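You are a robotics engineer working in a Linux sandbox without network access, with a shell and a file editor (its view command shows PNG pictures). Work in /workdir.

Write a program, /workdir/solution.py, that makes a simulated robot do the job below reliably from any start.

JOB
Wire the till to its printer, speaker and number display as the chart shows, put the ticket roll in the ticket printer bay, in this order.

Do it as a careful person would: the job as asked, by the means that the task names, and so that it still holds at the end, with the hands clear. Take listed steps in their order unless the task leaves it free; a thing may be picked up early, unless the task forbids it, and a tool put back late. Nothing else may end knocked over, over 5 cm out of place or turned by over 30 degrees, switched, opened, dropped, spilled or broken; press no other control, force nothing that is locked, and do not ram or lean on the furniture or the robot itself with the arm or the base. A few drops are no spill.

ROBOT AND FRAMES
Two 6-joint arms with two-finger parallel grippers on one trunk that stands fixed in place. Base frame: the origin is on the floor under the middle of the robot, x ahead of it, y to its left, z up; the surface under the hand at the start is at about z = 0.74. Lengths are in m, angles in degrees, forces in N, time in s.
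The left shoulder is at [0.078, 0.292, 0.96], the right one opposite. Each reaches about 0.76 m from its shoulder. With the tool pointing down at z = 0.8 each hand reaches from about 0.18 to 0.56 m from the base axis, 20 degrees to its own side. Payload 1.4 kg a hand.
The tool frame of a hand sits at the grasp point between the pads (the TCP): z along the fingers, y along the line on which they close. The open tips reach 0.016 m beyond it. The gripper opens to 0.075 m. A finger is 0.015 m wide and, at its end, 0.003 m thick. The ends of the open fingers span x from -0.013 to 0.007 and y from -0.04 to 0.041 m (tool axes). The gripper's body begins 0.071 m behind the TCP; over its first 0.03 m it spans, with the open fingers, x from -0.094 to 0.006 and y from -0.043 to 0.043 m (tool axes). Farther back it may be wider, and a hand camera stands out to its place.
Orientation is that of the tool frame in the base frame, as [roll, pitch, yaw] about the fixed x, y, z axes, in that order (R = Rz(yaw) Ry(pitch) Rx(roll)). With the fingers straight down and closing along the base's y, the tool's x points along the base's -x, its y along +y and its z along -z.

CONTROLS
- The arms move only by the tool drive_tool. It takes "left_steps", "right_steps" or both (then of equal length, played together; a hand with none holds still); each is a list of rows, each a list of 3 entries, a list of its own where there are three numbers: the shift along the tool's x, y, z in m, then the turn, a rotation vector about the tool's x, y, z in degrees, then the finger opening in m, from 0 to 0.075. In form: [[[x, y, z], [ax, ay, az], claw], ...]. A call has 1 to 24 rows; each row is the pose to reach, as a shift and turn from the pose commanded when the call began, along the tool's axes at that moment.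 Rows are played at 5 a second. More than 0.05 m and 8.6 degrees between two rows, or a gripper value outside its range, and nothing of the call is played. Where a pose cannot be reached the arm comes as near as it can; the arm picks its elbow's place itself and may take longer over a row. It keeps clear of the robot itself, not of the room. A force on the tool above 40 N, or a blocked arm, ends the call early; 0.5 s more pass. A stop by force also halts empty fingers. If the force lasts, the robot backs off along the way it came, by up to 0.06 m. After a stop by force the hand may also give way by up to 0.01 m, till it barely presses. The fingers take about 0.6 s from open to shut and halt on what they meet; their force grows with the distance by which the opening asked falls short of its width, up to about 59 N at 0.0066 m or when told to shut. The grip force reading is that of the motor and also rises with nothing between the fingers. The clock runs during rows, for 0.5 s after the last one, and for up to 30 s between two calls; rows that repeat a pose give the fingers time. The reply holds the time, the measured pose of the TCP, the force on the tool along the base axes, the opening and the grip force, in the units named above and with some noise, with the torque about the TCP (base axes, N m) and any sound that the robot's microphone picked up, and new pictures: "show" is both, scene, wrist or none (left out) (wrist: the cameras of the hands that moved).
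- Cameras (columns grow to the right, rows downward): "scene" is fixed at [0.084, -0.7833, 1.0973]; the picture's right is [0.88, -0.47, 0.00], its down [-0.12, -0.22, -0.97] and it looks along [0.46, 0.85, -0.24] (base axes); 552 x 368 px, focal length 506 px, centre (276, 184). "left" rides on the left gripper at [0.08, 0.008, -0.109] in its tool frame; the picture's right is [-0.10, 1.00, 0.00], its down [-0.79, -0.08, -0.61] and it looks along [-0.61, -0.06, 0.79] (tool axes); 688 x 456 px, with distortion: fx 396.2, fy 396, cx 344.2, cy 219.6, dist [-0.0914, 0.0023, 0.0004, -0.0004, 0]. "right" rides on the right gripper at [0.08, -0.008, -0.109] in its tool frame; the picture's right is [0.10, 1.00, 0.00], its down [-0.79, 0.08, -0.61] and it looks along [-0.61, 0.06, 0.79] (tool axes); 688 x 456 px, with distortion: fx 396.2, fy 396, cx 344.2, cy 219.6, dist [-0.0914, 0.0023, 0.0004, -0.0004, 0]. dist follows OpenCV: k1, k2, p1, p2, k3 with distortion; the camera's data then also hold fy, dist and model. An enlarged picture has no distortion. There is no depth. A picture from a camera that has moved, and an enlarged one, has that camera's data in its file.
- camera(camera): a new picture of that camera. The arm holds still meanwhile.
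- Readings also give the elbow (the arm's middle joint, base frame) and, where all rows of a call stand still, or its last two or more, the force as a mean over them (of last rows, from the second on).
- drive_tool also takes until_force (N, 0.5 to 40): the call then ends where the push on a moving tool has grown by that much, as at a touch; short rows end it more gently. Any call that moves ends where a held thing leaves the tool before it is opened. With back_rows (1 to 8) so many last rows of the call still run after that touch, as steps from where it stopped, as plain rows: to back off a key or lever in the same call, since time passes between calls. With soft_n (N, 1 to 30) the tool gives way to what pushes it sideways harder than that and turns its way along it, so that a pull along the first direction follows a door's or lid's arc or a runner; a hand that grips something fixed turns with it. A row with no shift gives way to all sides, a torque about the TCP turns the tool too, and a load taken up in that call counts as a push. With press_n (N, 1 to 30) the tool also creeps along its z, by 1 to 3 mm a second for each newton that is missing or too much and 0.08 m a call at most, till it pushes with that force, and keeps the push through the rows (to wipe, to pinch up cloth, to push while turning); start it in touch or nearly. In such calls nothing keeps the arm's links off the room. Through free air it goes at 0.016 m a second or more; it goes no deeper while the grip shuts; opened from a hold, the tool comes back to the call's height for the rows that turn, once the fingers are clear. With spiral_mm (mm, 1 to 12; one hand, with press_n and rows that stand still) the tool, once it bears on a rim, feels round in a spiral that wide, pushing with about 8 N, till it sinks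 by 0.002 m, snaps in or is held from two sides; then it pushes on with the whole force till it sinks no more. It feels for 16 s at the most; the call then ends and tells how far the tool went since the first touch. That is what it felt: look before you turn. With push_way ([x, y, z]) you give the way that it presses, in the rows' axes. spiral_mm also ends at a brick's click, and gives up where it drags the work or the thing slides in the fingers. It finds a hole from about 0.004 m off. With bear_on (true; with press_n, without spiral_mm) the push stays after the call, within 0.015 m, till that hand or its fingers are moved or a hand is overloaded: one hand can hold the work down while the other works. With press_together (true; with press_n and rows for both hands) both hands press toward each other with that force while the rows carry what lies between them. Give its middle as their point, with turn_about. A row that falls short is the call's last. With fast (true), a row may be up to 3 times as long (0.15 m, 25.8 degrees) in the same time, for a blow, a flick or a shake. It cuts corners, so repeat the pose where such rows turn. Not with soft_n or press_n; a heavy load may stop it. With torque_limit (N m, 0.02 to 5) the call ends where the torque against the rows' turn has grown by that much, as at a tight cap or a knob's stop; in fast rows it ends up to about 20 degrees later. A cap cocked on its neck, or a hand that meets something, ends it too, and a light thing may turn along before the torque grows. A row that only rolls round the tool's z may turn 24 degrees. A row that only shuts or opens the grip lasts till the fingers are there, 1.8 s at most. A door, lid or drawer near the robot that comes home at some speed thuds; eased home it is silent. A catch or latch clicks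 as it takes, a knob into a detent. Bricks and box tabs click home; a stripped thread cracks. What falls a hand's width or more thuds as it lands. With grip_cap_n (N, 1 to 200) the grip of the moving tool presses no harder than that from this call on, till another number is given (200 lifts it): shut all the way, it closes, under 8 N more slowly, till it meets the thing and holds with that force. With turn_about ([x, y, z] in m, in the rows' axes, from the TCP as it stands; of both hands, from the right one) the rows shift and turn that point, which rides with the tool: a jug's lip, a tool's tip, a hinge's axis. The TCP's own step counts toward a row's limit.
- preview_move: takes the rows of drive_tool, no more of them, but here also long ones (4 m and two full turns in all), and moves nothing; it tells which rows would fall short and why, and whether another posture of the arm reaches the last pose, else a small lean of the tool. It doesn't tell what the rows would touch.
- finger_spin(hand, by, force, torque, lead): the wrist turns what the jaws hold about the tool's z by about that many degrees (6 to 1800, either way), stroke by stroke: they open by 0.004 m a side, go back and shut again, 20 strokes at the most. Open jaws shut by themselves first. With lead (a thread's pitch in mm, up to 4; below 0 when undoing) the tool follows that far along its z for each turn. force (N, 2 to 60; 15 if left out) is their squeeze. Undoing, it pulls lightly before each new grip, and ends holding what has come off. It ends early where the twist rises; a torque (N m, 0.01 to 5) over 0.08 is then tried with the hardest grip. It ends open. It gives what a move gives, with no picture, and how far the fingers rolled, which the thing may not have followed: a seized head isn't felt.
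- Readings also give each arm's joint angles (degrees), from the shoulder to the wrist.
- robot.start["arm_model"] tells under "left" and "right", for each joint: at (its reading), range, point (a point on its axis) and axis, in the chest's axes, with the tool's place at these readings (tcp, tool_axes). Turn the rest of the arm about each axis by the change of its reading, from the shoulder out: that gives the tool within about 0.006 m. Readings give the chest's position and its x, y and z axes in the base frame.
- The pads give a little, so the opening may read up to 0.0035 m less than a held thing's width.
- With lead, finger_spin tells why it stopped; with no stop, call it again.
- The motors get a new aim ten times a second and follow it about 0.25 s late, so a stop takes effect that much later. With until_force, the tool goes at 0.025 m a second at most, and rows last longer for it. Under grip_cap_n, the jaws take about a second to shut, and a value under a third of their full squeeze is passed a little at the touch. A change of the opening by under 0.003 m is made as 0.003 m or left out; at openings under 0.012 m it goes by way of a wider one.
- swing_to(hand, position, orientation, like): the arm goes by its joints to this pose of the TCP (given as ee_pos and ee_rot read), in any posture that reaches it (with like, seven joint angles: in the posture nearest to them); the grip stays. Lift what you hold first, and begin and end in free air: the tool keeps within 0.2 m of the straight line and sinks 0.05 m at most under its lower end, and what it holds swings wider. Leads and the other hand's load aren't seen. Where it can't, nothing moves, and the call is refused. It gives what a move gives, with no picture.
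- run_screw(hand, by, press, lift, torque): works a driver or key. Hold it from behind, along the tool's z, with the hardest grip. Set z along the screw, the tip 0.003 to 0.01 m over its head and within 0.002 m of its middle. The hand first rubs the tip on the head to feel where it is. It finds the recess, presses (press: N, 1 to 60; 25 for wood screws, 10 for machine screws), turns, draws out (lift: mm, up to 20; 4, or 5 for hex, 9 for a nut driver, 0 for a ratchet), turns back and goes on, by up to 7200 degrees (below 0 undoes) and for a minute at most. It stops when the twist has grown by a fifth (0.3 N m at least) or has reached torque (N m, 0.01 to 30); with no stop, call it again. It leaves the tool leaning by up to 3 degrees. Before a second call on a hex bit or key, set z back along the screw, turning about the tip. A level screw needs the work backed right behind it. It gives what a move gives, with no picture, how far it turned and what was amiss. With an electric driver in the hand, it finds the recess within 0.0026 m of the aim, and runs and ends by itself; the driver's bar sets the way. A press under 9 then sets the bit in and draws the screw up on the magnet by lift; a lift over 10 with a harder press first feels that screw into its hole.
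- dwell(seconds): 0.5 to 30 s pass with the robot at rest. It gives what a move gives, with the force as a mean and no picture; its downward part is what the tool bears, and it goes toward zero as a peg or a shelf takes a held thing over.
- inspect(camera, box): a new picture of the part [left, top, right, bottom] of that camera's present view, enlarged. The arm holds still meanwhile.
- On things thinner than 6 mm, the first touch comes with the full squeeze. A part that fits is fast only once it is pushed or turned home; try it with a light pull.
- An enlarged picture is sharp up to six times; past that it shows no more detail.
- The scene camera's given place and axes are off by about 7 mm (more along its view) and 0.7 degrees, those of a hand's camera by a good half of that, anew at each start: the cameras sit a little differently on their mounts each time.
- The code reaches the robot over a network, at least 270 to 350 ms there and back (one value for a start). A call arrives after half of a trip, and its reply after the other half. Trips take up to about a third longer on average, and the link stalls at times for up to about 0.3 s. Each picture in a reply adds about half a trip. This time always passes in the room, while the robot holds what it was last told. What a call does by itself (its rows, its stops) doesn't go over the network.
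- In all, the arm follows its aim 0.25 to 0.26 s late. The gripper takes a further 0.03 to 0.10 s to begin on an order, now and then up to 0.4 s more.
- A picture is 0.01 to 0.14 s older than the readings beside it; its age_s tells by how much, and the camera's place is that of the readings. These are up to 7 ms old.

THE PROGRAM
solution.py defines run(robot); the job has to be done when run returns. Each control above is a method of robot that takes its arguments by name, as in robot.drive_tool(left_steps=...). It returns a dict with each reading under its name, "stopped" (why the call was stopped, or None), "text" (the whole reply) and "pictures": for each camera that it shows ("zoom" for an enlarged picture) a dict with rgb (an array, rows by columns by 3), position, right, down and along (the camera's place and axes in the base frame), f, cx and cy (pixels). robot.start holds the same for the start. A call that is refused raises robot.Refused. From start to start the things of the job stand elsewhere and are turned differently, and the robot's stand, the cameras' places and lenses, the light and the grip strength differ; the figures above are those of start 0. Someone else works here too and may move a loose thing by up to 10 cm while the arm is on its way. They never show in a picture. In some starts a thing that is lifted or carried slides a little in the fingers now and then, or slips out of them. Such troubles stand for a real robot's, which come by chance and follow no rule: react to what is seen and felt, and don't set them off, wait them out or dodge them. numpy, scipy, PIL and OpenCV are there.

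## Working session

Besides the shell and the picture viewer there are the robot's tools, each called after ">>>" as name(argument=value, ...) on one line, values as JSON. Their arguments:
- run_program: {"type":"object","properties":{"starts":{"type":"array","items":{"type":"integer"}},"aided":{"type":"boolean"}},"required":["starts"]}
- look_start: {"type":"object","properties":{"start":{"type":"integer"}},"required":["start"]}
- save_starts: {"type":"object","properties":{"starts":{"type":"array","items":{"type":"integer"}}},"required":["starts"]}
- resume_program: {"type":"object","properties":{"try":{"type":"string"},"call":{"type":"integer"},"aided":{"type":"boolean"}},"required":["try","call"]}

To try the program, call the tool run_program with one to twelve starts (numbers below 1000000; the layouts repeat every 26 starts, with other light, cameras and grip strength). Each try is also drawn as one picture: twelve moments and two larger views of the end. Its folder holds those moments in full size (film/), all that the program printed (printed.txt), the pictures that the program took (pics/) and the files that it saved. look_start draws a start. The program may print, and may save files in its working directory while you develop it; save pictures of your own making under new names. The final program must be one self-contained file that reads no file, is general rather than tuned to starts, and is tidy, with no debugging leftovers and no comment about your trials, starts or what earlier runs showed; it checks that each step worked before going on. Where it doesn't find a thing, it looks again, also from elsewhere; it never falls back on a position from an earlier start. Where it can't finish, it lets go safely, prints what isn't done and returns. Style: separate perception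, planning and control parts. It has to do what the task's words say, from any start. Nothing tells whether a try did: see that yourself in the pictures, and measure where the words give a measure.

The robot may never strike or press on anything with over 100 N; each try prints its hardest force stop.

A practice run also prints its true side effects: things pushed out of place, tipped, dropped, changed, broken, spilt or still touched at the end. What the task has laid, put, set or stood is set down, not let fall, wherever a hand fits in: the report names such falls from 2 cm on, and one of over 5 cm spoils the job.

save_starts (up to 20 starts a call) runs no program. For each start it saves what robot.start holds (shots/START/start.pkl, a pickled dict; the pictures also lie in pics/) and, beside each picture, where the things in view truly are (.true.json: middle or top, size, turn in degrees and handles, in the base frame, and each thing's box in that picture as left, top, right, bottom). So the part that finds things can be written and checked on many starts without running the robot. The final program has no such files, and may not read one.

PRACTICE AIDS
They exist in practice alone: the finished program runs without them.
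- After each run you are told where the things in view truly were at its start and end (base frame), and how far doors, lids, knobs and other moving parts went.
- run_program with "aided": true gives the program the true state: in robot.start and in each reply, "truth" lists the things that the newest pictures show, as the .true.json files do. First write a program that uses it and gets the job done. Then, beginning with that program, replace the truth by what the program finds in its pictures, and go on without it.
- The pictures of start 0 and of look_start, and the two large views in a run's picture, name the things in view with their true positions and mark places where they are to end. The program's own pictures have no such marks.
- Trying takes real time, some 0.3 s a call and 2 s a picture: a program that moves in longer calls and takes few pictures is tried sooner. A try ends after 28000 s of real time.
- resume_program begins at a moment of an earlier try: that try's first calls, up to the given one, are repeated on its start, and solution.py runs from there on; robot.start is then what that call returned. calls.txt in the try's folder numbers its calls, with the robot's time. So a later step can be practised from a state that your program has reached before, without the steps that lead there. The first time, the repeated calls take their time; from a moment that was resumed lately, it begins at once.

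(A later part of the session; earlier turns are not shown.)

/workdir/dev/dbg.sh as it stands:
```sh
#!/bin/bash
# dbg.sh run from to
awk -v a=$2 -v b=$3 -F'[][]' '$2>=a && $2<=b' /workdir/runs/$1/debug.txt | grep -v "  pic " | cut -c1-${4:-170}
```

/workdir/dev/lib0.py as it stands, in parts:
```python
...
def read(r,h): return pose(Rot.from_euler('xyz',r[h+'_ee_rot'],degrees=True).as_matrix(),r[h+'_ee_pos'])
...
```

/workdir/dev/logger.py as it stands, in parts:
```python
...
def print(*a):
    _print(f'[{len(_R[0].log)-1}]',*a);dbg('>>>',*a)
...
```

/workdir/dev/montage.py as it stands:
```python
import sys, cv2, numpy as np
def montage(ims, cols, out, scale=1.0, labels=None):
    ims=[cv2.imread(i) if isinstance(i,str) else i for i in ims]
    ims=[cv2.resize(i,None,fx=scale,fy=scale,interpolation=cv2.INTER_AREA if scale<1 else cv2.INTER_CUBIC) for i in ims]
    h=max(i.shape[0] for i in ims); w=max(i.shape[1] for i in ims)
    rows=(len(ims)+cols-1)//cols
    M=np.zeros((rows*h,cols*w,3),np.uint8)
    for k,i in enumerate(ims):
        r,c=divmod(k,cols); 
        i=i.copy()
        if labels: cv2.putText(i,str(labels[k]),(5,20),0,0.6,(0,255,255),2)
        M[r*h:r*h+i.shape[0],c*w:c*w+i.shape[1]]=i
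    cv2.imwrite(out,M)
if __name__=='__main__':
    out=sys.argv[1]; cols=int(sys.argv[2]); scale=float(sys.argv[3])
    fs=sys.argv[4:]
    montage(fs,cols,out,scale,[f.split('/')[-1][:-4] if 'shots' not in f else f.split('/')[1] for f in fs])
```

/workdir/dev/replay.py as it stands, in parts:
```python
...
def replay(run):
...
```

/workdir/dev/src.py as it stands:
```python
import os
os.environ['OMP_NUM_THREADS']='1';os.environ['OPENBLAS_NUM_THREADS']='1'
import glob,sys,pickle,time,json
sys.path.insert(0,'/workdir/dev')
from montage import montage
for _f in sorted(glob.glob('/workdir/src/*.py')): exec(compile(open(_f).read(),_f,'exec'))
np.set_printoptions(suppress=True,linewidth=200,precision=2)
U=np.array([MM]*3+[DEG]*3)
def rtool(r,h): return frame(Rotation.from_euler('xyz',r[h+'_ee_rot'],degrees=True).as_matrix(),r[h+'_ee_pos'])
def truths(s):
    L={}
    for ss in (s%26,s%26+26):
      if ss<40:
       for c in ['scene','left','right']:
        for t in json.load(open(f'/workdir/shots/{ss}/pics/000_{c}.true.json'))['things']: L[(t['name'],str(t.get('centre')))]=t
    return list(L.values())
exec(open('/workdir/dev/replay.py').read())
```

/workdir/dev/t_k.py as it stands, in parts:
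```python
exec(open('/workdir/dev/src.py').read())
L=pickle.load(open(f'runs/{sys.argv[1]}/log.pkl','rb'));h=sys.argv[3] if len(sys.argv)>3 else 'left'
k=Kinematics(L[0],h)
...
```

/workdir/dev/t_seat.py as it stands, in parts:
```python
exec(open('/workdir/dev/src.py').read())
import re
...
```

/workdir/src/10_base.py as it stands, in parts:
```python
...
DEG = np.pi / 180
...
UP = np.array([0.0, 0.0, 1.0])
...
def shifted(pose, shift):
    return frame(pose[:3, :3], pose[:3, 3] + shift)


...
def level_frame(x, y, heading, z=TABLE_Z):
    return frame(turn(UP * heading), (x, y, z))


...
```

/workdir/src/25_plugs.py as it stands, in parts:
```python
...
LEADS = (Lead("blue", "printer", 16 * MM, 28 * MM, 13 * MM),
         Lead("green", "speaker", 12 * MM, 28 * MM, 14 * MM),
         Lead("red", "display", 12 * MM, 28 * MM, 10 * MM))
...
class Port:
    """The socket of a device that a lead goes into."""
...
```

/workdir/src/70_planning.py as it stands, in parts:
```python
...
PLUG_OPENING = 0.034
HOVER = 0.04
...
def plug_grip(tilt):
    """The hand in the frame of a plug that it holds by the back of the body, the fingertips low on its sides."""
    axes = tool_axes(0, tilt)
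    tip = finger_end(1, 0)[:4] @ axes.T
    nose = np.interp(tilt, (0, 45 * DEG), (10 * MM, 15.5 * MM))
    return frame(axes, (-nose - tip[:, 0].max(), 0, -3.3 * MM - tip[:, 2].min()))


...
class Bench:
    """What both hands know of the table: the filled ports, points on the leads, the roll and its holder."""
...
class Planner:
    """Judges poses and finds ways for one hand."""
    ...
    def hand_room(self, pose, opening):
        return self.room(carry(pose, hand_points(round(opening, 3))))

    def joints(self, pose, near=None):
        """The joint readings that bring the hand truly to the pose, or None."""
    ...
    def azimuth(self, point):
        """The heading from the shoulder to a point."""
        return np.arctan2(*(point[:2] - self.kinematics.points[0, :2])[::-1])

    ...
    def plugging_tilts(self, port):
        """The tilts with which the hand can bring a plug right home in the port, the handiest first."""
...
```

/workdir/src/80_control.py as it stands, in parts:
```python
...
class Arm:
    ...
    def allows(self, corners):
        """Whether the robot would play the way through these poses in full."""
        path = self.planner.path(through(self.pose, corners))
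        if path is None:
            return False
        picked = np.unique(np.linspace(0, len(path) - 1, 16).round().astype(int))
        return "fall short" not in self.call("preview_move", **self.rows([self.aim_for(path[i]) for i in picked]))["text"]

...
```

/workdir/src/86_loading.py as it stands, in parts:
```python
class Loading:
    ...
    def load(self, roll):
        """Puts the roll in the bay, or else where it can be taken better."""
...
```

```bash
cd /workdir; dev/dbg.sh 024_start12 150 210 200; echo; dev/dbg.sh 024_start13 0 102 200
```

```text
[150]  PUSH 4 4N [0. 0.] 1 -> [ 5.8 -0.1  0.9 -0.1 -0.4 -0. ] f [-3.1  0.  -1.1]
[151]  PUSH 10 9N [0. 0.] 1 -> [12.3 -0.7  1.9 -0.2 -0.7 -0.2] f [-11.8  -0.9   1.6]
[152]    ! ['heard: snap'] None
[152]  PUSH 15 12N [0. 0.] 1 -> [17.9 -0.9  3.1 -0.2 -0.6 -0.3] f [-9.1  0.  -2.4]
[153]  PUSH 15 -3N [0. 0.] 1 -> [14.1  0.4 -0.4 -0.   0.  -0. ] f [3.7 1.  2. ]
[154]  PUSH 15 9N [0. 0.] 1 -> [17.3  0.1  2.7  0.  -0.8 -0.2] f [-7.6 -0.2 -2.7]
[155]  PUSH 15 0N [0. 0.] 1 -> [15.   0.6  0.5 -0.1 -0.4 -0. ] f [ 4.4  1.5 -2.5]
[157] >>> Plugged the green lead into the till.
[161]   lying green ['(412,-371,743.4,h-53)']
[161] STUDY right the green lead into the speaker
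[167]  device (564,-254,740.0,h-2) off [-0.   0.2 -0.5 -0.1 -0.4  2.3] mount [-6.7  2.3  5.4  0.1 -0.1 -0.7]
[168] >>> Trying again, as the right hand cannot reach the socket of the speaker.
[175]   lying green ['(423,-376,745.2,h-55)']
[175] STUDY left the green lead into the speaker
[175] >>> Trying again, as the left hand cannot make out the speaker.
[176] >>> Going on, though the left arm cannot reach.
[180]   lying green ['(424,-376,744.4,h-54)']
[180] STUDY left the green lead into the speaker
[180] >>> Trying again, as the left hand cannot make out the speaker.
[181] >>> Going on, though the left arm cannot reach.
[185]   lying green ['(423,-375,744.9,h-55)']
[185] STUDY left the green lead into the speaker
[185] >>> Trying again, as the left hand cannot make out the speaker.
[186] >>> Going on, though the left arm cannot reach.
[192]   lying green ['(411,-372,743.9,h-53)']
[192] STUDY right the green lead into the speaker
[207] >>> Trying again, as the right hand cannot make out the speaker.

[5]   roll_on_table None [] [([0.276, 0.21, 0.773], -27.0, 2)]
[5]   roll_on_printer None [] [([0.276, 0.21, 0.773], -27.0, 2)]
[8]   roll_on_table None [] [([0.276, 0.21, 0.773], -27.0, 2)]
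[8]   roll_on_printer None [] [([0.276, 0.21, 0.773], -27.0, 2)]
[11]   roll_on_table ('(289,199,779.6,h71)', 'lean 0', array([-243.5,   26.6,  -69.4])) [97. 97. 42. 37.] [([0.276, 0.21, 0.773], -27.0, 2)]
[14]   lying blue ['(375,-58,742.9,h-9)', '(394,107,742.0,h-9)']
[14] STUDY left the blue lead into the printer
[20]  device (488,181,740.0,h2) off [ 0.  -0.5  0.   0.7  4.1 -4.8] mount [ 5.5  3.1 -5.6  0.5 -0.1 -0.9]
[27]   lying blue ['(430,121,745.0,h-13)', '(388,-46,744.9,h-14)']
[28] RELAY
[29] TUG (430,121,745.0,h-13) at (378,133,756.2,h167) tilt 15
[33]  grasp w 0.0019 f [2.0, -0.5, 5.3]
[40]  laid (418,178,746.0,h2)
[44]   lying blue ['(421,175,744.0,h4)']
[45] RELAY
[46] PICK left the blue lead into the printer (421,175,744.0,h4) tilt 15
[49]   near ('(421,175,744.7,h4)', array([-0.4, -0. ,  0.7,  0. ,  0. ,  0.2])) 1.00 true [0.403, 0.161, 0.746] -88.0 90
[51]   near ('(421,175,744.6,h4)', array([-0.2, -0. , -0.1,  0. ,  0. , -0.3])) 1.00 true [0.403, 0.161, 0.746] -88.0 90
[52]  closed in [ 0.3  0.1 -0.4 -0.2 -0.1 -0.2] f [-0.7, 0.0, 0.9]
[53]  grasp w 0.015 f [0.6, 0.0, 1.8]
[54]  picked w 0.015 [ 0.4  0.  -0.4 -0.1  0.1 -0.2]
[60]  laid (421,174,746.0,h2)
[64]   lying blue ['(422,173,743.9,h3)']
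[65] RELAY
[66] PICK left the blue lead into the printer (422,173,743.9,h3) tilt 15
[69]   near ('(422,173,744.2,h3)', array([ 0.1, -0. ,  0.3,  0. ,  0. ,  0.1])) 1.00 true [0.403, 0.159, 0.746] -89.0 90
[71]   near ('(421,172,744.6,h3)', array([-0.9, -0.6,  0.4,  0. ,  0. , -0.5])) 1.00 true [0.403, 0.159, 0.746] -89.0 90
[72]  closed in [-0.  -0.1 -0.1  0.1  0.  -0.2] f [0.7, 0.6, 1.4]
[73]  grasp w 0.015 f [-0.1, 0.6, 1.5]
[74]  picked w 0.015 [ 0.   0.  -0.1  0.1 -0.  -0.2]
[80]  laid (420,173,746.0,h2)
[84]   lying blue ['(420,173,744.1,h3)']
[85] RELAY
[86] PICK left the blue lead into the printer (420,173,744.1,h3) tilt 15
[89]   near ('(420,173,744.5,h3)', array([ 0.2, -0. ,  0.4,  0. ,  0. ,  0.2])) 0.99 true [0.402, 0.159, 0.746] -89.0 90
[91]   near ('(420,173,744.2,h3)', array([ 0.2, -0.1, -0.3,  0. ,  0. , -0.3])) 0.99 true [0.402, 0.159, 0.746] -89.0 90
[92]  closed in [ 0.3  0.3  0.1  0.1  0.  -0.1] f [0.6, 0.8, 2.4]
[93]  grasp w 0.015 f [0.7, 0.4, 1.5]
[94]  picked w 0.015 [ 0.3  0.   0.2  0.1 -0.  -0. ]
[100]  laid (420,173,746.0,h2)
[100] >>> Trying again, as the blue plug cannot be brought to lie well.
```

View /workdir/runs/024_start15/film.png

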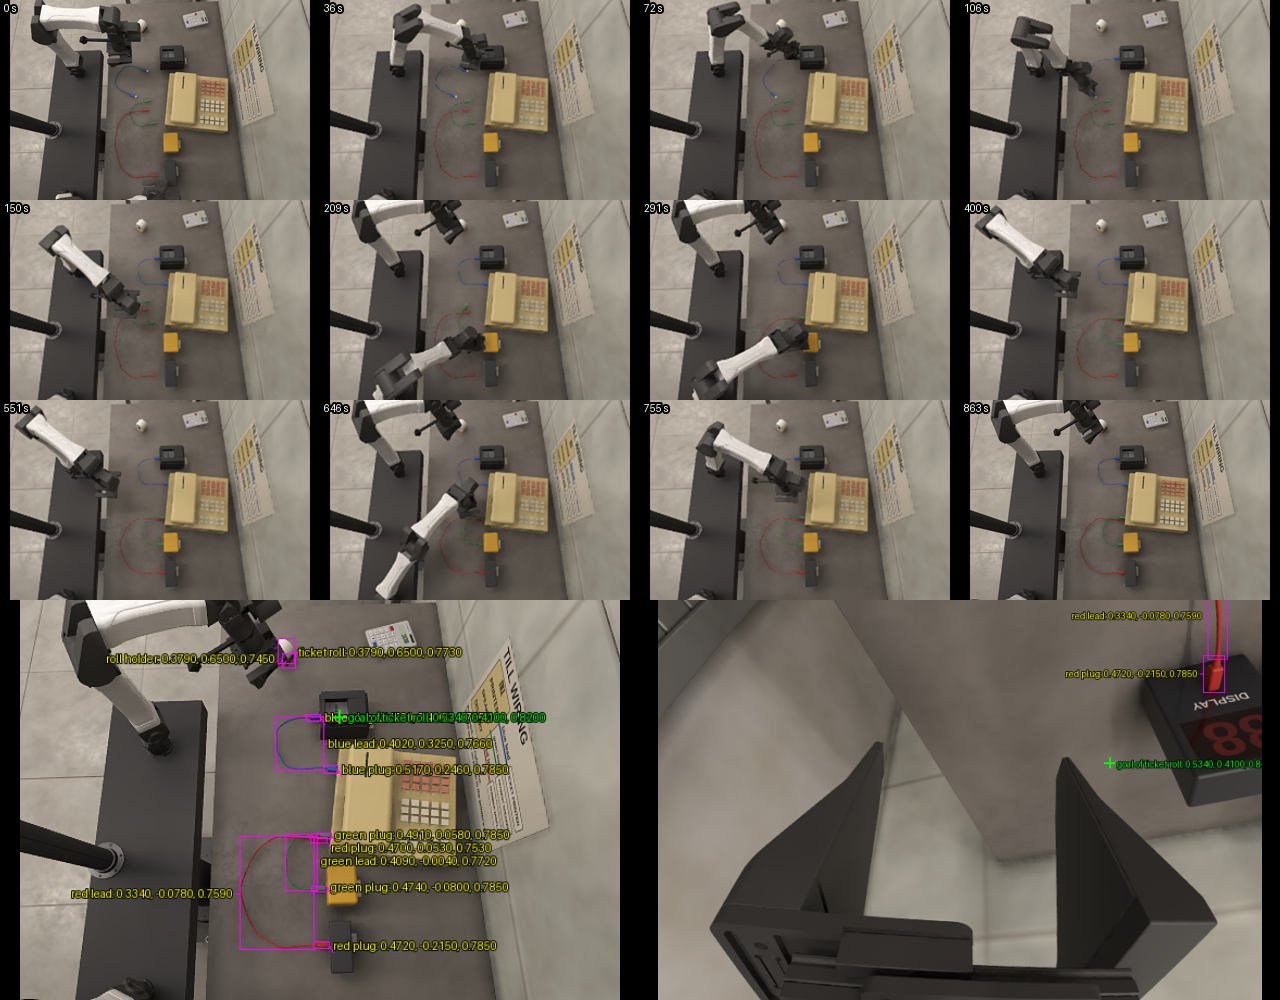

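```bash
cd /workdir; dev/dbg.sh 024_start15 186 450 170 | grep -v "PUSH\|glimpse\|held\|SIGHT"
```

```text
[188]    ! ['heard: snap'] None
[193] >>> Plugged the green lead into the till.
[197]   SEATED green 0.99 [ 1.9 -0.1 -1.9] 
[203]   SEATED green 0.85 [ 1.7  0.2 -1.7] 
[208]   lying red ['(434,-242,743.1,h5)']
[213]   lying red ['(446,-237,743.9,h4)']
[218]   lying red ['(435,-241,743.8,h3)']
[223]   lying red ['(446,-237,744.7,h4)']
[228]   lying red []
[233]   lying red ['(447,-237,743.2,h5)']
[238]   lying red []
[243]   lying red ['(450,-237,743.5,h4)']
[248]   lying red ['(477,43,745.4,h-8)', '(436,-243,743.9,h4)']
[248] STUDY left the red lead into the till
[251]  device (507,149,740.0,h-9) off [ 0.   0.4 -0.1  2.6 -1.4  0.7] mount [ 4.8 -0.7 -1.6  0.1 -0.1 -0.2]
[259]   lying red []
[262]   lying red []
[262] >>> Trying again, as the red plug is not where it was.
[268]   lying red ['(433,-241,743.1,h5)']
[273]   lying red ['(447,-237,743.6,h4)']
[278]   lying red ['(434,-241,743.7,h3)']
[283]   lying red ['(446,-237,744.6,h4)']
[288]   lying red []
[293]   lying red ['(447,-237,743.4,h5)']
[298]   lying red []
[303]   lying red ['(450,-236,743.1,h4)']
[308]   lying red ['(435,-242,743.7,h4)']
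[313]   lying red []
[324]   lying red ['(423,-234,744.5,h9)']
[329]   lying red ['(449,-234,744.3,h2)']
[334]   lying red []
[345]   lying red []
[345] STUDY right the red lead into the display
[351]  device (491,-219,740.0,h-0) off [ 0.   0.  -0.1 -0.3  1.7 -0.4] mount [-2.4 -5.   1.7  0.2 -0.2  0.3]
[358]   lying red ['(452,-232,743.2,h5)']
[360] PICK right the red lead into the display (452,-232,743.2,h5) tilt 48
[363]   near ('(453,-232,744.3,h5)', array([ 0.7,  0.6,  1.1,  0. ,  0. , -0.2])) 0.84 true [0.43, -0.231, 0.746] -85.0 90
[365]   near ('(453,-232,745.1,h5)', array([-0.2,  0.1,  0.8,  0. ,  0. , -0.4])) 0.86 true [0.43, -0.231, 0.746] -85.0 90
[366]  closed in [ 1.2  0.2 -0.6 -0.2  0.3 -0.3] f [-0.7, -1.3, 2.2]
[367]  grasp w 0.0109 f [0.0, -1.2, 2.8]
[368]  picked w 0.0109 [ 1.3  0.   0.7  0.1 -0.3 -0.4]
[378]    ! ['heard: snap'] None
[383] >>> Plugged the red lead into the display.
[388]   lying red []
[391]   lying red []
[394]   lying red []
[397]   lying red []
[400]   lying red ['(478,44,745.2,h-8)']
[400] STUDY left the red lead into the till
[403]  device (507,149,740.0,h-9) off [ 0.   0.4 -0.1  2.6 -1.4  0.8] mount [ 4.8 -0.6 -1.6  0.1 -0.1 -0.2]
[411]   lying red []
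[414]   lying red []
[414] >>> Trying again, as the red plug is not where it was.
[420]   lying red []
[423]   lying red []
[426]   lying red []
[429]   lying red []
[432]   lying red ['(477,44,745.2,h-9)']
[432] STUDY left the red lead into the till
[435]  device (507,150,740.0,h-9) off [ 0.   0.4 -0.1  2.6 -1.4  0.8] mount [ 4.8 -0.7 -1.6  0.1 -0.1 -0.2]
[443]   lying red []
[446]   lying red []
[446] >>> Trying again, as the red plug is not where it was.
```

```bash
cd /workdir; dev/dbg.sh 024_start20 93 520 170 | grep -v "PUSH\|glimpse\|held\|SIGHT\|closed in\|grasp w"; echo; dev/dbg.sh 024_start11 243 362 170 | grep -v "PUSH\|glimpse\|held\|SIGHT\|closed in\|grasp w"
```

```text
[93] >>> Plugged the blue lead into the till.
[97]   SEATED blue 0.96 [ 0.1 -0.1  0.6] 
[100]   SEATED blue 0.99 [-0.7 -0.1  0.5] 
[105]   lying green ['(330,-109,744.8,h-7)', '(345,22,744.7,h-6)']
[105] STUDY right the green lead into the speaker
[111]  device (487,-226,740.0,h-0) off [-0.  -0.1 -0.1  0.4 -0.8 -0.1] mount [ 1.4 -0.2  0.6 -0.   0.2 -0.1]
[119]   lying green ['(326,-106,744.5,h-7)', '(340,25,745.0,h-7)']
[129] RELAY
[130] PICK right the green lead into the speaker (326,-106,744.5,h-7) tilt 15
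[133]   near ('(327,-104,743.8,h-6)', array([ 1.3,  1.4, -0.7,  0. ,  0. ,  0.2])) 1.00 true [0.313, -0.108, 0.746] -96.0 88
[135]   near ('(327,-104,744.4,h-6)', array([ 0. ,  0.6,  0.6,  0. ,  0. , -0. ])) 1.00 true [0.313, -0.108, 0.746] -96.0 88
[138]  picked w 0.011 [ 0.   0.  -0.9 -0.1 -0.2  0.2]
[144]  laid (417,-226,746.0,h-0)
[148]   lying green ['(417,-225,743.7,h-2)']
[150] PICK right the green lead into the speaker (417,-225,743.7,h-2) tilt 44
[153]   near ('(418,-225,744.3,h-2)', array([ 0.5, -0.1,  0.6,  0. ,  0. ,  0.1])) 0.97 true [0.401, -0.229, 0.746] -92.0 90
[155]   near ('(416,-226,745.1,h-2)', array([-1.4, -0.8,  0.8,  0. ,  0. , -0.2])) 0.91 true [0.401, -0.229, 0.746] -92.0 90
[158]  picked w 0.0106 [-0.   0.   0.7  0.  -0.3 -0. ]
[169]    ! ['heard: snap'] None
[174] >>> Plugged the green lead into the speaker.
[179]   lying green ['(347,-24,747.4,h70)']
[179] STUDY left the green lead into the till
[182]  device (528,4,740.0,h-9) off [-0.  -0.2 -0.1 -2.5 -0.4 -1.6] mount [-6.1  2.   3.5  0.   0.3  0.1]
[190]   lying green ['(346,-23,746.0,h71)']
[191] RELAY
[192] PICK left the green lead into the till (346,-23,746.0,h71) tilt -15
[195]   near ('(346,-23,743.7,h70)', array([-0.4, -0. , -2.2,  0. ,  0. , -0.4])) 0.99 true [0.331, -0.033, 0.746] -20.0 88
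[197]   near ('(345,-23,744.0,h70)', array([-0.2,  0.4,  0.3,  0. ,  0. , -0.1])) 1.00 true [0.331, -0.033, 0.746] -20.0 88
[200]  picked w 0.011 [ 0.8  0.  -0.8 -0.1 -0.1  0.1]
[206]  laid (354,-9,746.0,h-9)
[210]   lying green ['(356,-43,746.2,h20)']
[212] PICK left the green lead into the till (356,-43,746.2,h20) tilt 44
[215]   near ('(363,-43,746.4,h20)', array([ 7. , -2.5,  0.1,  0. ,  0. ,  0.1])) 0.81 true [0.334, -0.046, 0.746] -69.0 89
[217]   near ('(362,-43,748.1,h20)', array([-0.9,  0.2,  1.7,  0. ,  0. ,  0.4])) 0.85 true [0.334, -0.046, 0.746] -69.0 89
[220]  picked w 0.0108 [-0.1  0.  -0.9 -0.1 -0.1  0.2]
[233]    ! ['heard: snap'] None
[238] >>> Plugged the green lead into the till.
[242]   SEATED green 0.80 [ 3.5 -0.2 -2.1] 
[248]   SEATED green 1.00 [ 1.   0.3 -1.8] 
[253]   lying red []
[258]   lying red ['(445,-388,743.7,h4)']
[263]   lying red ['(460,-400,743.9,h3)']
[268]   lying red ['(440,-388,744.9,h3)']
[273]   lying red []
[278]   lying red ['(445,-389,743.6,h3)']
[281]   lying red ['(498,-92,747.2,h58)']
[281] STUDY left the red lead into the till
[284]  device (528,4,740.0,h-9) off [ 0.  -0.1 -0.1 -2.5 -0.4 -1.8] mount [-6.   1.8  3.6  0.   0.3 -0. ]
[292]   lying red []
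[295]   lying red []
[295] >>> Trying again, as the red plug is not where it was.
[301]   lying red []
[306]   lying red ['(444,-390,743.6,h3)']
[311]   lying red ['(459,-399,744.4,h2)']
[316]   lying red ['(439,-390,744.6,h3)']
[321]   lying red []
[326]   lying red ['(446,-389,743.2,h4)']
[329]   lying red ['(498,-93,746.6,h58)']
[329] STUDY left the red lead into the till
[332]  device (529,4,740.0,h-9) off [ 0.  -0.1 -0.1 -2.4 -0.4 -1.8] mount [-6.1  1.7  3.8  0.   0.3 -0.1]
[340]   lying red []
[343]   lying red []
[343] >>> Trying again, as the red plug is not where it was.
[349]   lying red ['(458,-396,744.6,h4)']
[354]   lying red ['(445,-390,743.4,h3)']
[359]   lying red ['(459,-397,745.0,h1)']
[364]   lying red ['(440,-388,744.9,h3)']
[369]   lying red []
[374]   lying red ['(445,-390,743.4,h3)']
[377]   lying red ['(498,-93,747.1,h57)']
[377] STUDY left the red lead into the till
[380]  device (529,4,740.0,h-9) off [ 0.  -0.  -0.2 -2.4 -0.3 -1.8] mount [-6.1  1.7  3.8  0.   0.3 -0.1]
[388]   lying red []
[391]   lying red []
[391] >>> Trying again, as the red plug is not where it was.
[398]   lying red []
[401]   lying red ['(444,-388,743.8,h3)']
[404]   lying red []
[409]   lying red ['(440,-389,745.0,h3)']
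[414]   lying red []
[417]   lying red ['(446,-388,743.2,h4)']
[420]   lying red []
[423]   lying red ['(448,-388,742.7,h3)']
[426]   lying red ['(450,-389,742.2,h3)']
[429]   lying red []
[432]   lying red []
[441]   lying red ['(439,-386,744.0,h2)']
[444]   lying red ['(446,-381,743.8,h-0)']
[455]   lying red []
[455] STUDY right the red lead into the display
[461]  device (485,-362,740.0,h1) off [-0.  -0.7  0.8  0.2 -1.  -0.7] mount [ 1.4 -0.8  0.6 -0.2  0.2 -0.2]
[468]   lying red ['(449,-386,743.4,h4)']
[470] PICK right the red lead into the display (449,-386,743.4,h4) tilt 48
[473]   near ('(447,-387,744.3,h5)', array([-1.3, -1. ,  0.9,  0. ,  0. ,  0.2])) 0.96 true [0.433, -0.39, 0.746] -86.0 90
[475]   near ('(446,-387,745.1,h5)', array([-1. , -0.3,  0.8,  0. ,  0. ,  0.1])) 0.89 true [0.433, -0.39, 0.746] -86.0 90
[478]  picked w 0.0106 [ 0.3  0.   0.7  0.  -0.2  0.1]
[491]    ! ['heard: snap'] None
[496] >>> Plugged the red lead into the display.
[500]   lying red []
[503]   lying red []
[506]   lying red []
[509]   lying red []
[512]   lying red []
[515]   lying red []
[518]   lying red []
[518] >>> Trying again, as no loose red plug is to be seen.

[243] >>> Plugged the red lead into the display.
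[248]   lying red ['(438,237,745.5,h60)']
[248] STUDY left the red lead into the till
[251]  device (523,109,740.0,h2) off [-0.  -0.9  0.9 -1.8  1.  -2.4] mount [-5.8  2.3 -1.9 -0.   0.3 -0.4]
[259]   lying red ['(440,236,744.5,h61)']
[261] PICK left the red lead into the till (440,236,744.5,h61) tilt 44
[264]   near None 0.58 true [0.424, 0.219, 0.751] -35.0 74
[264] >>> Trying again, as the red plug is not below the fingers.
[270]   lying red []
[273]   lying red []
[276]   lying red ['(439,235,745.5,h55)']
[276] STUDY left the red lead into the till
[279]  device (523,109,740.0,h2) off [-0.  -0.9  0.9 -1.8  0.9 -2.5] mount [-5.8  2.3 -1.9 -0.   0.3 -0.4]
[287]   lying red ['(440,236,744.5,h61)']
[289] PICK left the red lead into the till (440,236,744.5,h61) tilt 44
[292]   near None 0.44 true [0.424, 0.219, 0.751] -35.0 74
[292] >>> Trying again, as the red plug is not below the fingers.
[298]   lying red ['(438,235,745.1,h60)']
[298] STUDY left the red lead into the till
[301]  device (523,108,740.0,h2) off [-0.  -0.8  0.8 -1.8  0.7 -2.6] mount [-5.6  1.7 -1.9 -0.2  0.2 -0.5]
[309]   lying red ['(439,235,745.3,h62)']
[311] PICK left the red lead into the till (439,235,745.3,h62) tilt 44
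[314]   near None 0.58 true [0.424, 0.219, 0.751] -35.0 74
[314] >>> Trying again, as the red plug is not below the fingers.
[322]   lying red ['(426,237,745.3,h58)']
[322] STUDY right the red lead into the till
[325]  device (504,105,740.0,h2) off [-0.   0.2  0.2  3.1  0.2  1.7] mount [-7.3 -2.6  7.2  0.1  0.3  0.3]
[333]   lying red ['(423,244,746.2,h54)']
[335] PICK right the red lead into the till (423,244,746.2,h54) tilt 44
[338]   near ('(421,235,746.2,h55)', array([-8.8, -4.2, -0. ,  0. ,  0. ,  0.9])) 0.70 true [0.424, 0.219, 0.751] -35.0 74
[340]   near None 0.57 true [0.425, 0.218, 0.75] -32.0 76
[344]  picked w 0.0112 [-3.5  0.  -3.1  0.1  1.2 -0. ]
[355]    ! ['heard: snap'] None
[360] >>> Plugged the red lead into the till.
```

```bash
cd /workdir; python dev/montage.py dev/m0.png 3 0.8 runs/024_start15/v0208.jpg runs/024_start15/v0248.jpg runs/024_start15/v0259.jpg runs/024_start20/v0253.jpg runs/024_start20/v0281.jpg runs/024_start20/v0292.jpg  runs/024_start11/v0248.jpg runs/024_start11/v0259.jpg runs/024_start11/v0264.jpg
```

```text
(no output)
```

View /workdir/dev/m0.png

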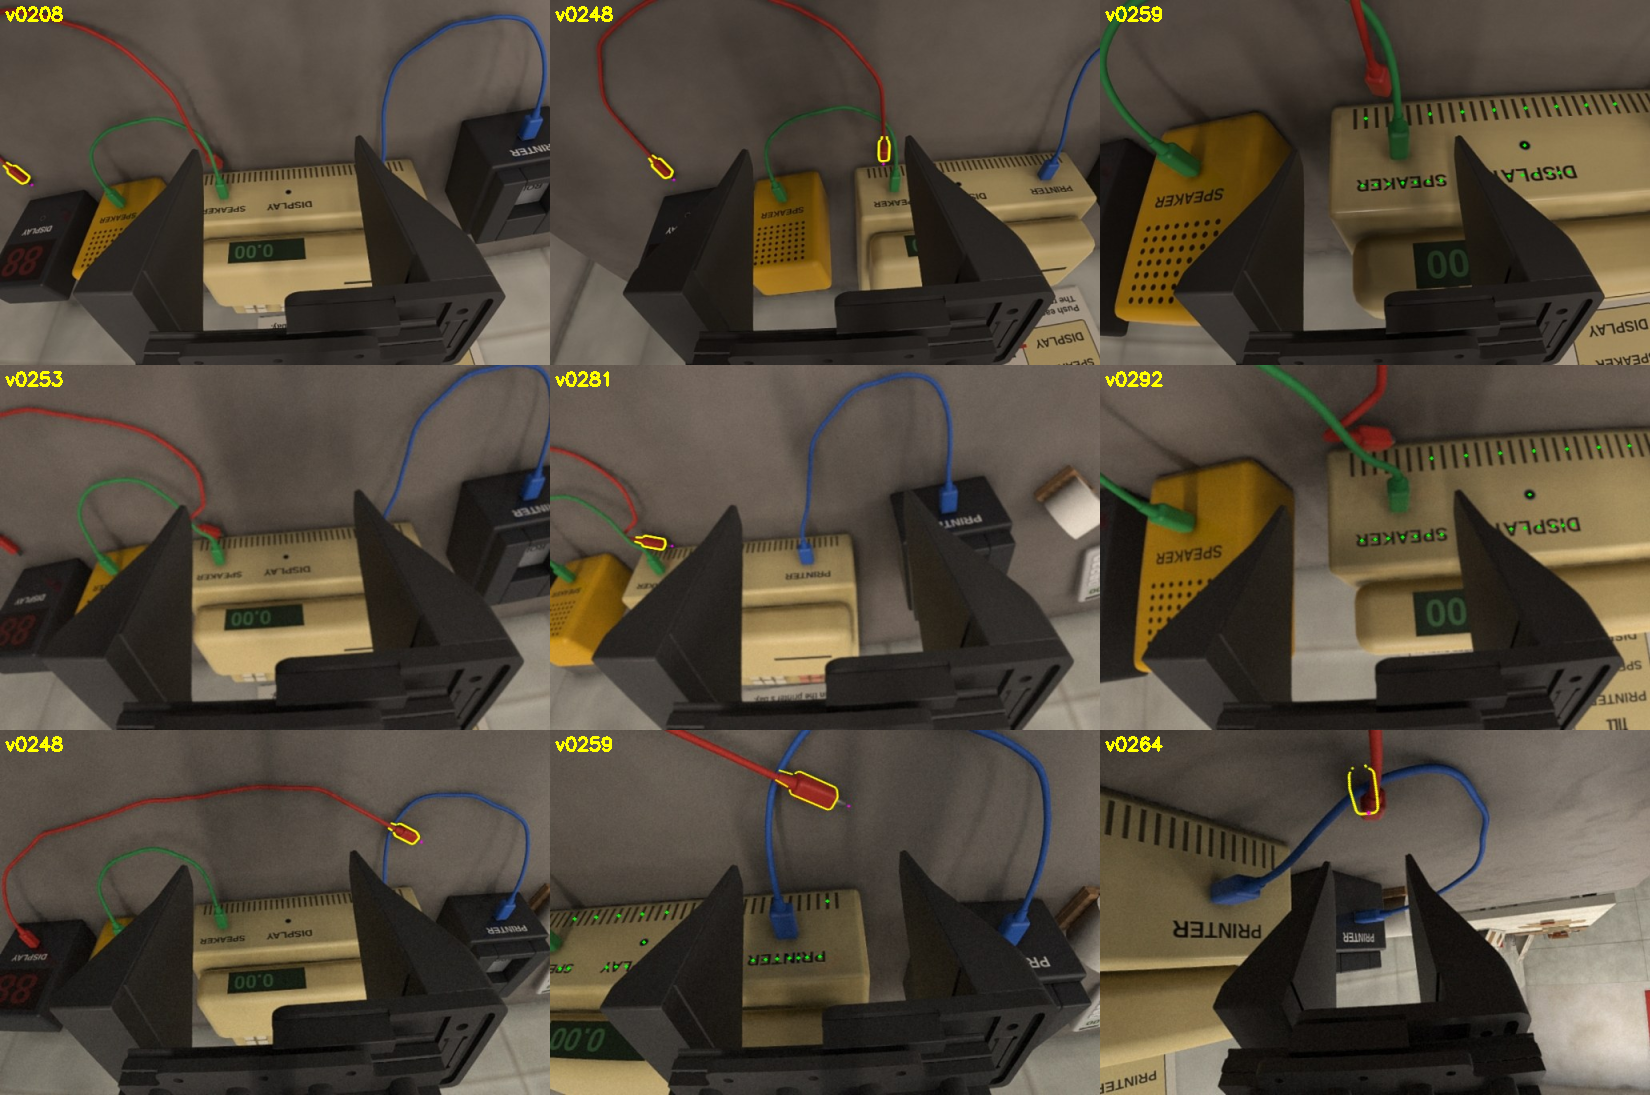

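```bash
cd /workdir; cat > dev/t_prev.py <<'P'
exec(open('/workdir/dev/src.py').read())
L=pickle.load(open(f'runs/{sys.argv[1]}/log.pkl','rb'))
for i in range(int(sys.argv[2]),int(sys.argv[3])):
    r=L[i]
    if r['call'][0]=='preview_move': print(i,len(list(r['call'][1].values())[0]),r['text'][:700].replace('\n',' | '))
P
python dev/t_prev.py 024_start13 20 47; python dev/t_prev.py 024_start22 183 221;  python dev/t_prev.py 024_start20 119 131
```

```text
22 3 every row is in reach
23 3 every row is in reach
24 4 every row is in reach
29 3 every row is in reach
30 1 every row is in reach
35 5 every row is in reach
36 3 every row is in reach
41 2 every row is in reach
46 3 every row is in reach
184 5 every row is in reach
188 4 every row is in reach
191 10 every row is in reach
194 14 every row is in reach
196 6 every row is in reach
199 4 right hand would fall short: row 4 (row 4: the arm would meet the robot's body; short by 0.008 m and 4.0 degrees; no clear posture reaches the last pose from here; it does with the tool turned by [1.0, 14.0, -6.0] degrees about the base axes)
200 6 right hand would fall short: row 5, 6 (row 5: the arm would meet the robot's body; short by 0.009 m and 5.0 degrees; no clear posture reaches the last pose from here; it does with the tool turned by [1.0, 14.0, -6.0] degrees about the base axes)
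201 6 right hand would fall short: row 6 (row 6: the arm would meet the robot's body; short by 0.015 m and 0.0 degrees; no clear posture reaches the last pose from here; it does with the tool turned by [1.0, 14.0, -6.0] degrees about the base axes)
202 4 right hand would fall short: row 4 (row 4: the arm would meet the robot's body; short by 0.009 m and 3.0 degrees; no clear posture reaches the last pose from here; it does with the tool turned by [-9.0, 8.0, -8.0] degrees about the base axes)
203 6 right hand would fall short: row 5, 6 (row 5: the arm would meet the robot's body; short by 0.012 m and 4.0 degrees; no clear posture reaches the last pose from here; it does with the tool turned by [-9.0, 8.0, -8.0] degrees about the base axes)
204 6 right hand would fall short: row 6 (row 6: the arm would meet the robot's body; short by 0.01 m and 0.0 degrees; no clear posture reaches the last pose from here; it does with the tool turned by [-9.0, 8.0, -8.0] degrees about the base axes)
205 5 every row is in reach
208 8 every row is in reach
212 10 right hand would fall short: row 9 (row 9: the arm would meet the robot's body; short by 0.019 m and 1.0 degrees; another posture of the arm reaches the last pose)
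213 12 right hand would fall short: row 9, 10, 11 (row 9: the arm would meet the robot's body; short by 0.01 m and 0.0 degrees; another posture of the arm reaches the last pose)
214 12 right hand would fall short: row 10, 11 (row 10: the arm would meet the robot's body; short by 0.019 m and 1.0 degrees; another posture of the arm reaches the last pose)
215 10 right hand would fall short: row 9 (row 9: the arm would meet the robot's body; short by 0.022 m and 1.0 degrees; another posture of the arm reaches the last pose)
216 12 right hand would fall short: row 9, 10, 11 (row 9: the arm would meet the robot's body; short by 0.012 m and 0.0 degrees; another posture of the arm reaches the last pose)
217 12 right hand would fall short: row 10, 11 (row 10: the arm would meet the robot's body; short by 0.021 m and 1.0 degrees; another posture of the arm reaches the last pose)
218 10 right hand would fall short: row 9 (row 9: the arm would meet the robot's body; short by 0.022 m and 1.0 degrees; another posture of the arm reaches the last pose)
219 12 right hand would fall short: row 9, 10, 11 (row 9: the arm would meet the robot's body; short by 0.013 m and 1.0 degrees; another posture of the arm reaches the last pose)
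220 12 right hand would fall short: row 10, 11 (row 10: the arm would meet the robot's body; short by 0.022 m and 1.0 degrees; another posture of the arm reaches the last pose)
121 7 right hand would fall short: row 4, 5, 6, 7 (row 4: the arm would meet the robot's body; short by 0.008 m and 7.0 degrees; no clear posture reaches the last pose from here; it does with the tool turned by [6.0, -11.0, 7.0] degrees about the base axes)
122 9 right hand would fall short: row 5, 6, 7, 8, 9 (row 5: the arm would meet the robot's body; short by 0.011 m and 9.0 degrees; no clear posture reaches the last pose from here; it does with the tool turned by [6.0, -11.0, 7.0] degrees about the base axes)
123 8 right hand would fall short: row 5, 6, 7, 8 (row 5: the arm would meet the robot's body; short by 0.006 m and 8.0 degrees; no clear posture reaches the last pose from here; it does with the tool turned by [6.0, -11.0, 7.0] degrees about the base axes)
124 8 right hand would fall short: row 4, 5, 6, 7, 8 (row 4: the arm would meet the robot's body; short by 0.005 m and 4.0 degrees; no clear posture reaches the last pose from here; it does with the tool turned by [-10.0, 1.0, -11.0] degrees about the base axes)
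125 10 right hand would fall short: row 5, 6, 7, 8, 9, 10 (row 5: the arm would meet the robot's body; short by 0.008 m and 6.0 degrees; no clear posture reaches the last pose from here; it does with the tool turned by [-10.0, 1.0, -11.0] degrees about the base axes)
126 9 right hand would fall short: row 5, 6, 7, 8, 9 (row 5: the arm would meet the robot's body; short by 0.004 m and 5.0 degrees; no clear posture reaches the last pose from here; it does with the tool turned by [-10.0, 1.0, -11.0] degrees about the base axes)
127 8 right hand would fall short: row 4, 5, 6, 7, 8 (row 4: the arm would meet the robot's body; short by 0.007 m and 7.0 degrees; another posture of the arm reaches the last pose)
128 10 right hand would fall short: row 5, 6, 7, 8, 9, 10 (row 5: the arm would meet the robot's body; short by 0.009 m and 8.0 degrees; another posture of the arm reaches the last pose)
129 9 right hand would fall short: row 5, 6, 7, 8, 9 (row 5: the arm would meet the robot's body; short by 0.006 m and 8.0 degrees; another posture of the arm reaches the last pose)
130 3 every row is in reach
```

```bash
cd /workdir; grep -n "pic r" runs/024_start12/debug.txt | head -12; python dev/montage.py dev/m0.png 3 0.8 $(ls runs/024_start12/v01[67]*.jpg | head -6)
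```

```text
2:[0]   pic r {} 0.7s
80:[105]   pic r {'till': 23} 1.1s
84:[116]   pic r {} 1.0s
87:[119]   pic r {'till': 19, 'speaker': 8} 1.3s
88:[122]   pic r {'till': 26, 'speaker': 8} 0.5s
90:[130]   pic r {'till': 21, 'speaker': 7} 0.5s
93:[135]   pic r {} 0.2s
95:[137]   pic r {} 0.2s
100:[143]   pic r {'till': 22} 0.3s
101:[144]   pic r {'till': 1, 'speaker': 1} 0.4s
104:[146]   pic r {} 0.1s
107:[148]   pic r {} 0.1s
```

View /workdir/dev/m0.png

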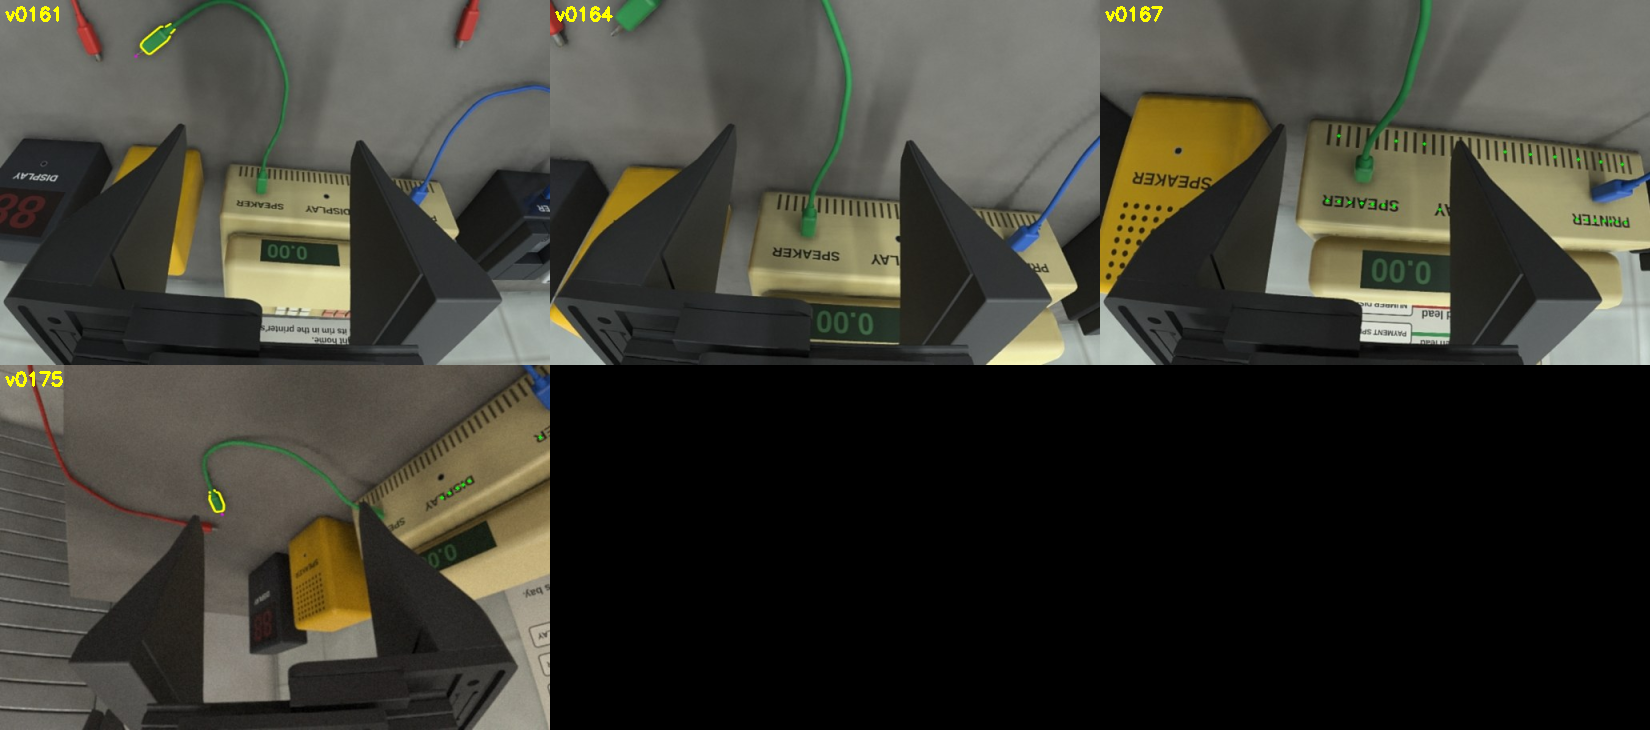

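```bash
cd /workdir; cat > dev/t_13.py <<'P'
exec(open('/workdir/dev/src.py').read())
for i,r,c,h,P,B,seen in replay('024_start13'):
    if i>=44: break
b=B['left'];pl=Planner(b,Bench())
print(np.degrees(pl.kinematics.limits))
print([round(t/DEG) for t in pl.plugging_tilts(Port('printer',LEADS[0]))])
for plug in (level_frame(.421,.175,4*DEG,.745),level_frame(.430,.121,-13*DEG,.745)):
  for t in (15,30,36,40,44,48):
    for lift in (0,HOVER):
        pose=shifted(plug@plug_grip(t*DEG),lift*UP)
        seed=np.r_[pl.azimuth(pose[:3, 3]) * pl.kinematics.axes[0, 2], np.radians([30, 100, 20, 90, 0])]
        j=pl.joints(pose,seed)
        print(t,lift,'room %.3f'%pl.hand_room(pose,PLUG_OPENING),None if j is None else np.degrees(j))
P
python dev/t_13.py
```

```text
[[-148.  173.]
 [ -88.  118.]
 [   2.  175.]
 [ -88.   88.]
 [   2.  178.]
 [-118.  118.]]
[44, 40, 36, 48, 52]
15 0 room 0.010 [ 20.42  33.56 115.33  17.7   92.65  29.7 ]
15 0.04 room 0.028 [ 20.42  27.82 113.14  25.64  92.64  29.69]
30 0 room 0.037 [ 24.12  26.66 132.17  -5.51 100.12  30.86]
30 0.04 room 0.057 [ 24.11  19.21 130.23   3.87 100.12  30.85]
36 0 room 0.049 [ 25.82  25.55 138.14 -15.62 103.48  30.91]
36 0.04 room 0.069 [ 25.81  17.14 136.46  -5.53 103.48  30.9 ]
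40 0 room 0.058 [ 27.01  25.51 141.85 -22.78 105.82  30.76]
40 0.04 room 0.076 [ 27.01  16.33 140.42 -12.17 105.82  30.76]
44 0 room 0.066 [ 28.25  26.12 145.3  -30.36 108.24  30.45]
44 0.04 room 0.084 [ 28.24  16.08 144.19 -19.21 108.24  30.45]
48 0 room 0.074 [ 29.48  27.5  148.37 -38.38 110.68  29.92]
48 0.04 room 0.085 [ 29.47  16.54 147.68 -26.73 110.68  29.91]
15 0 room -0.005 [ 26.54  37.88 107.48  20.34  89.97  19.11]
15 0.04 room 0.022 [ 26.54  32.61 105.33  27.76  89.97  19.11]
30 0 room 0.021 [ 28.48  30.03 126.47  -5.29  94.15  19.52]
30 0.04 room 0.047 [ 28.48  23.12 124.65   3.44  94.15  19.51]
36 0 room 0.033 [ 29.37  28.59 133.15 -16.32  96.02  19.41]
36 0.04 room 0.057 [ 29.37  20.75 131.63  -6.96  96.02  19.4 ]
40 0 room 0.041 [ 30.01  28.34 137.28 -24.06  97.32  19.23]
40 0.04 room 0.063 [ 30.    19.77 136.02 -14.24  97.31  19.22]
44 0 room 0.049 [ 30.66  28.74 141.12 -32.18  98.65  18.95]
44 0.04 room 0.070 [ 30.65  19.36 140.19 -21.87  98.64  18.94]
48 0 room 0.057 [ 31.31  29.93 144.54 -40.68  99.98  18.54]
48 0.04 room 0.073 [ 31.31  19.67 144.03 -29.91  99.98  18.54]
```

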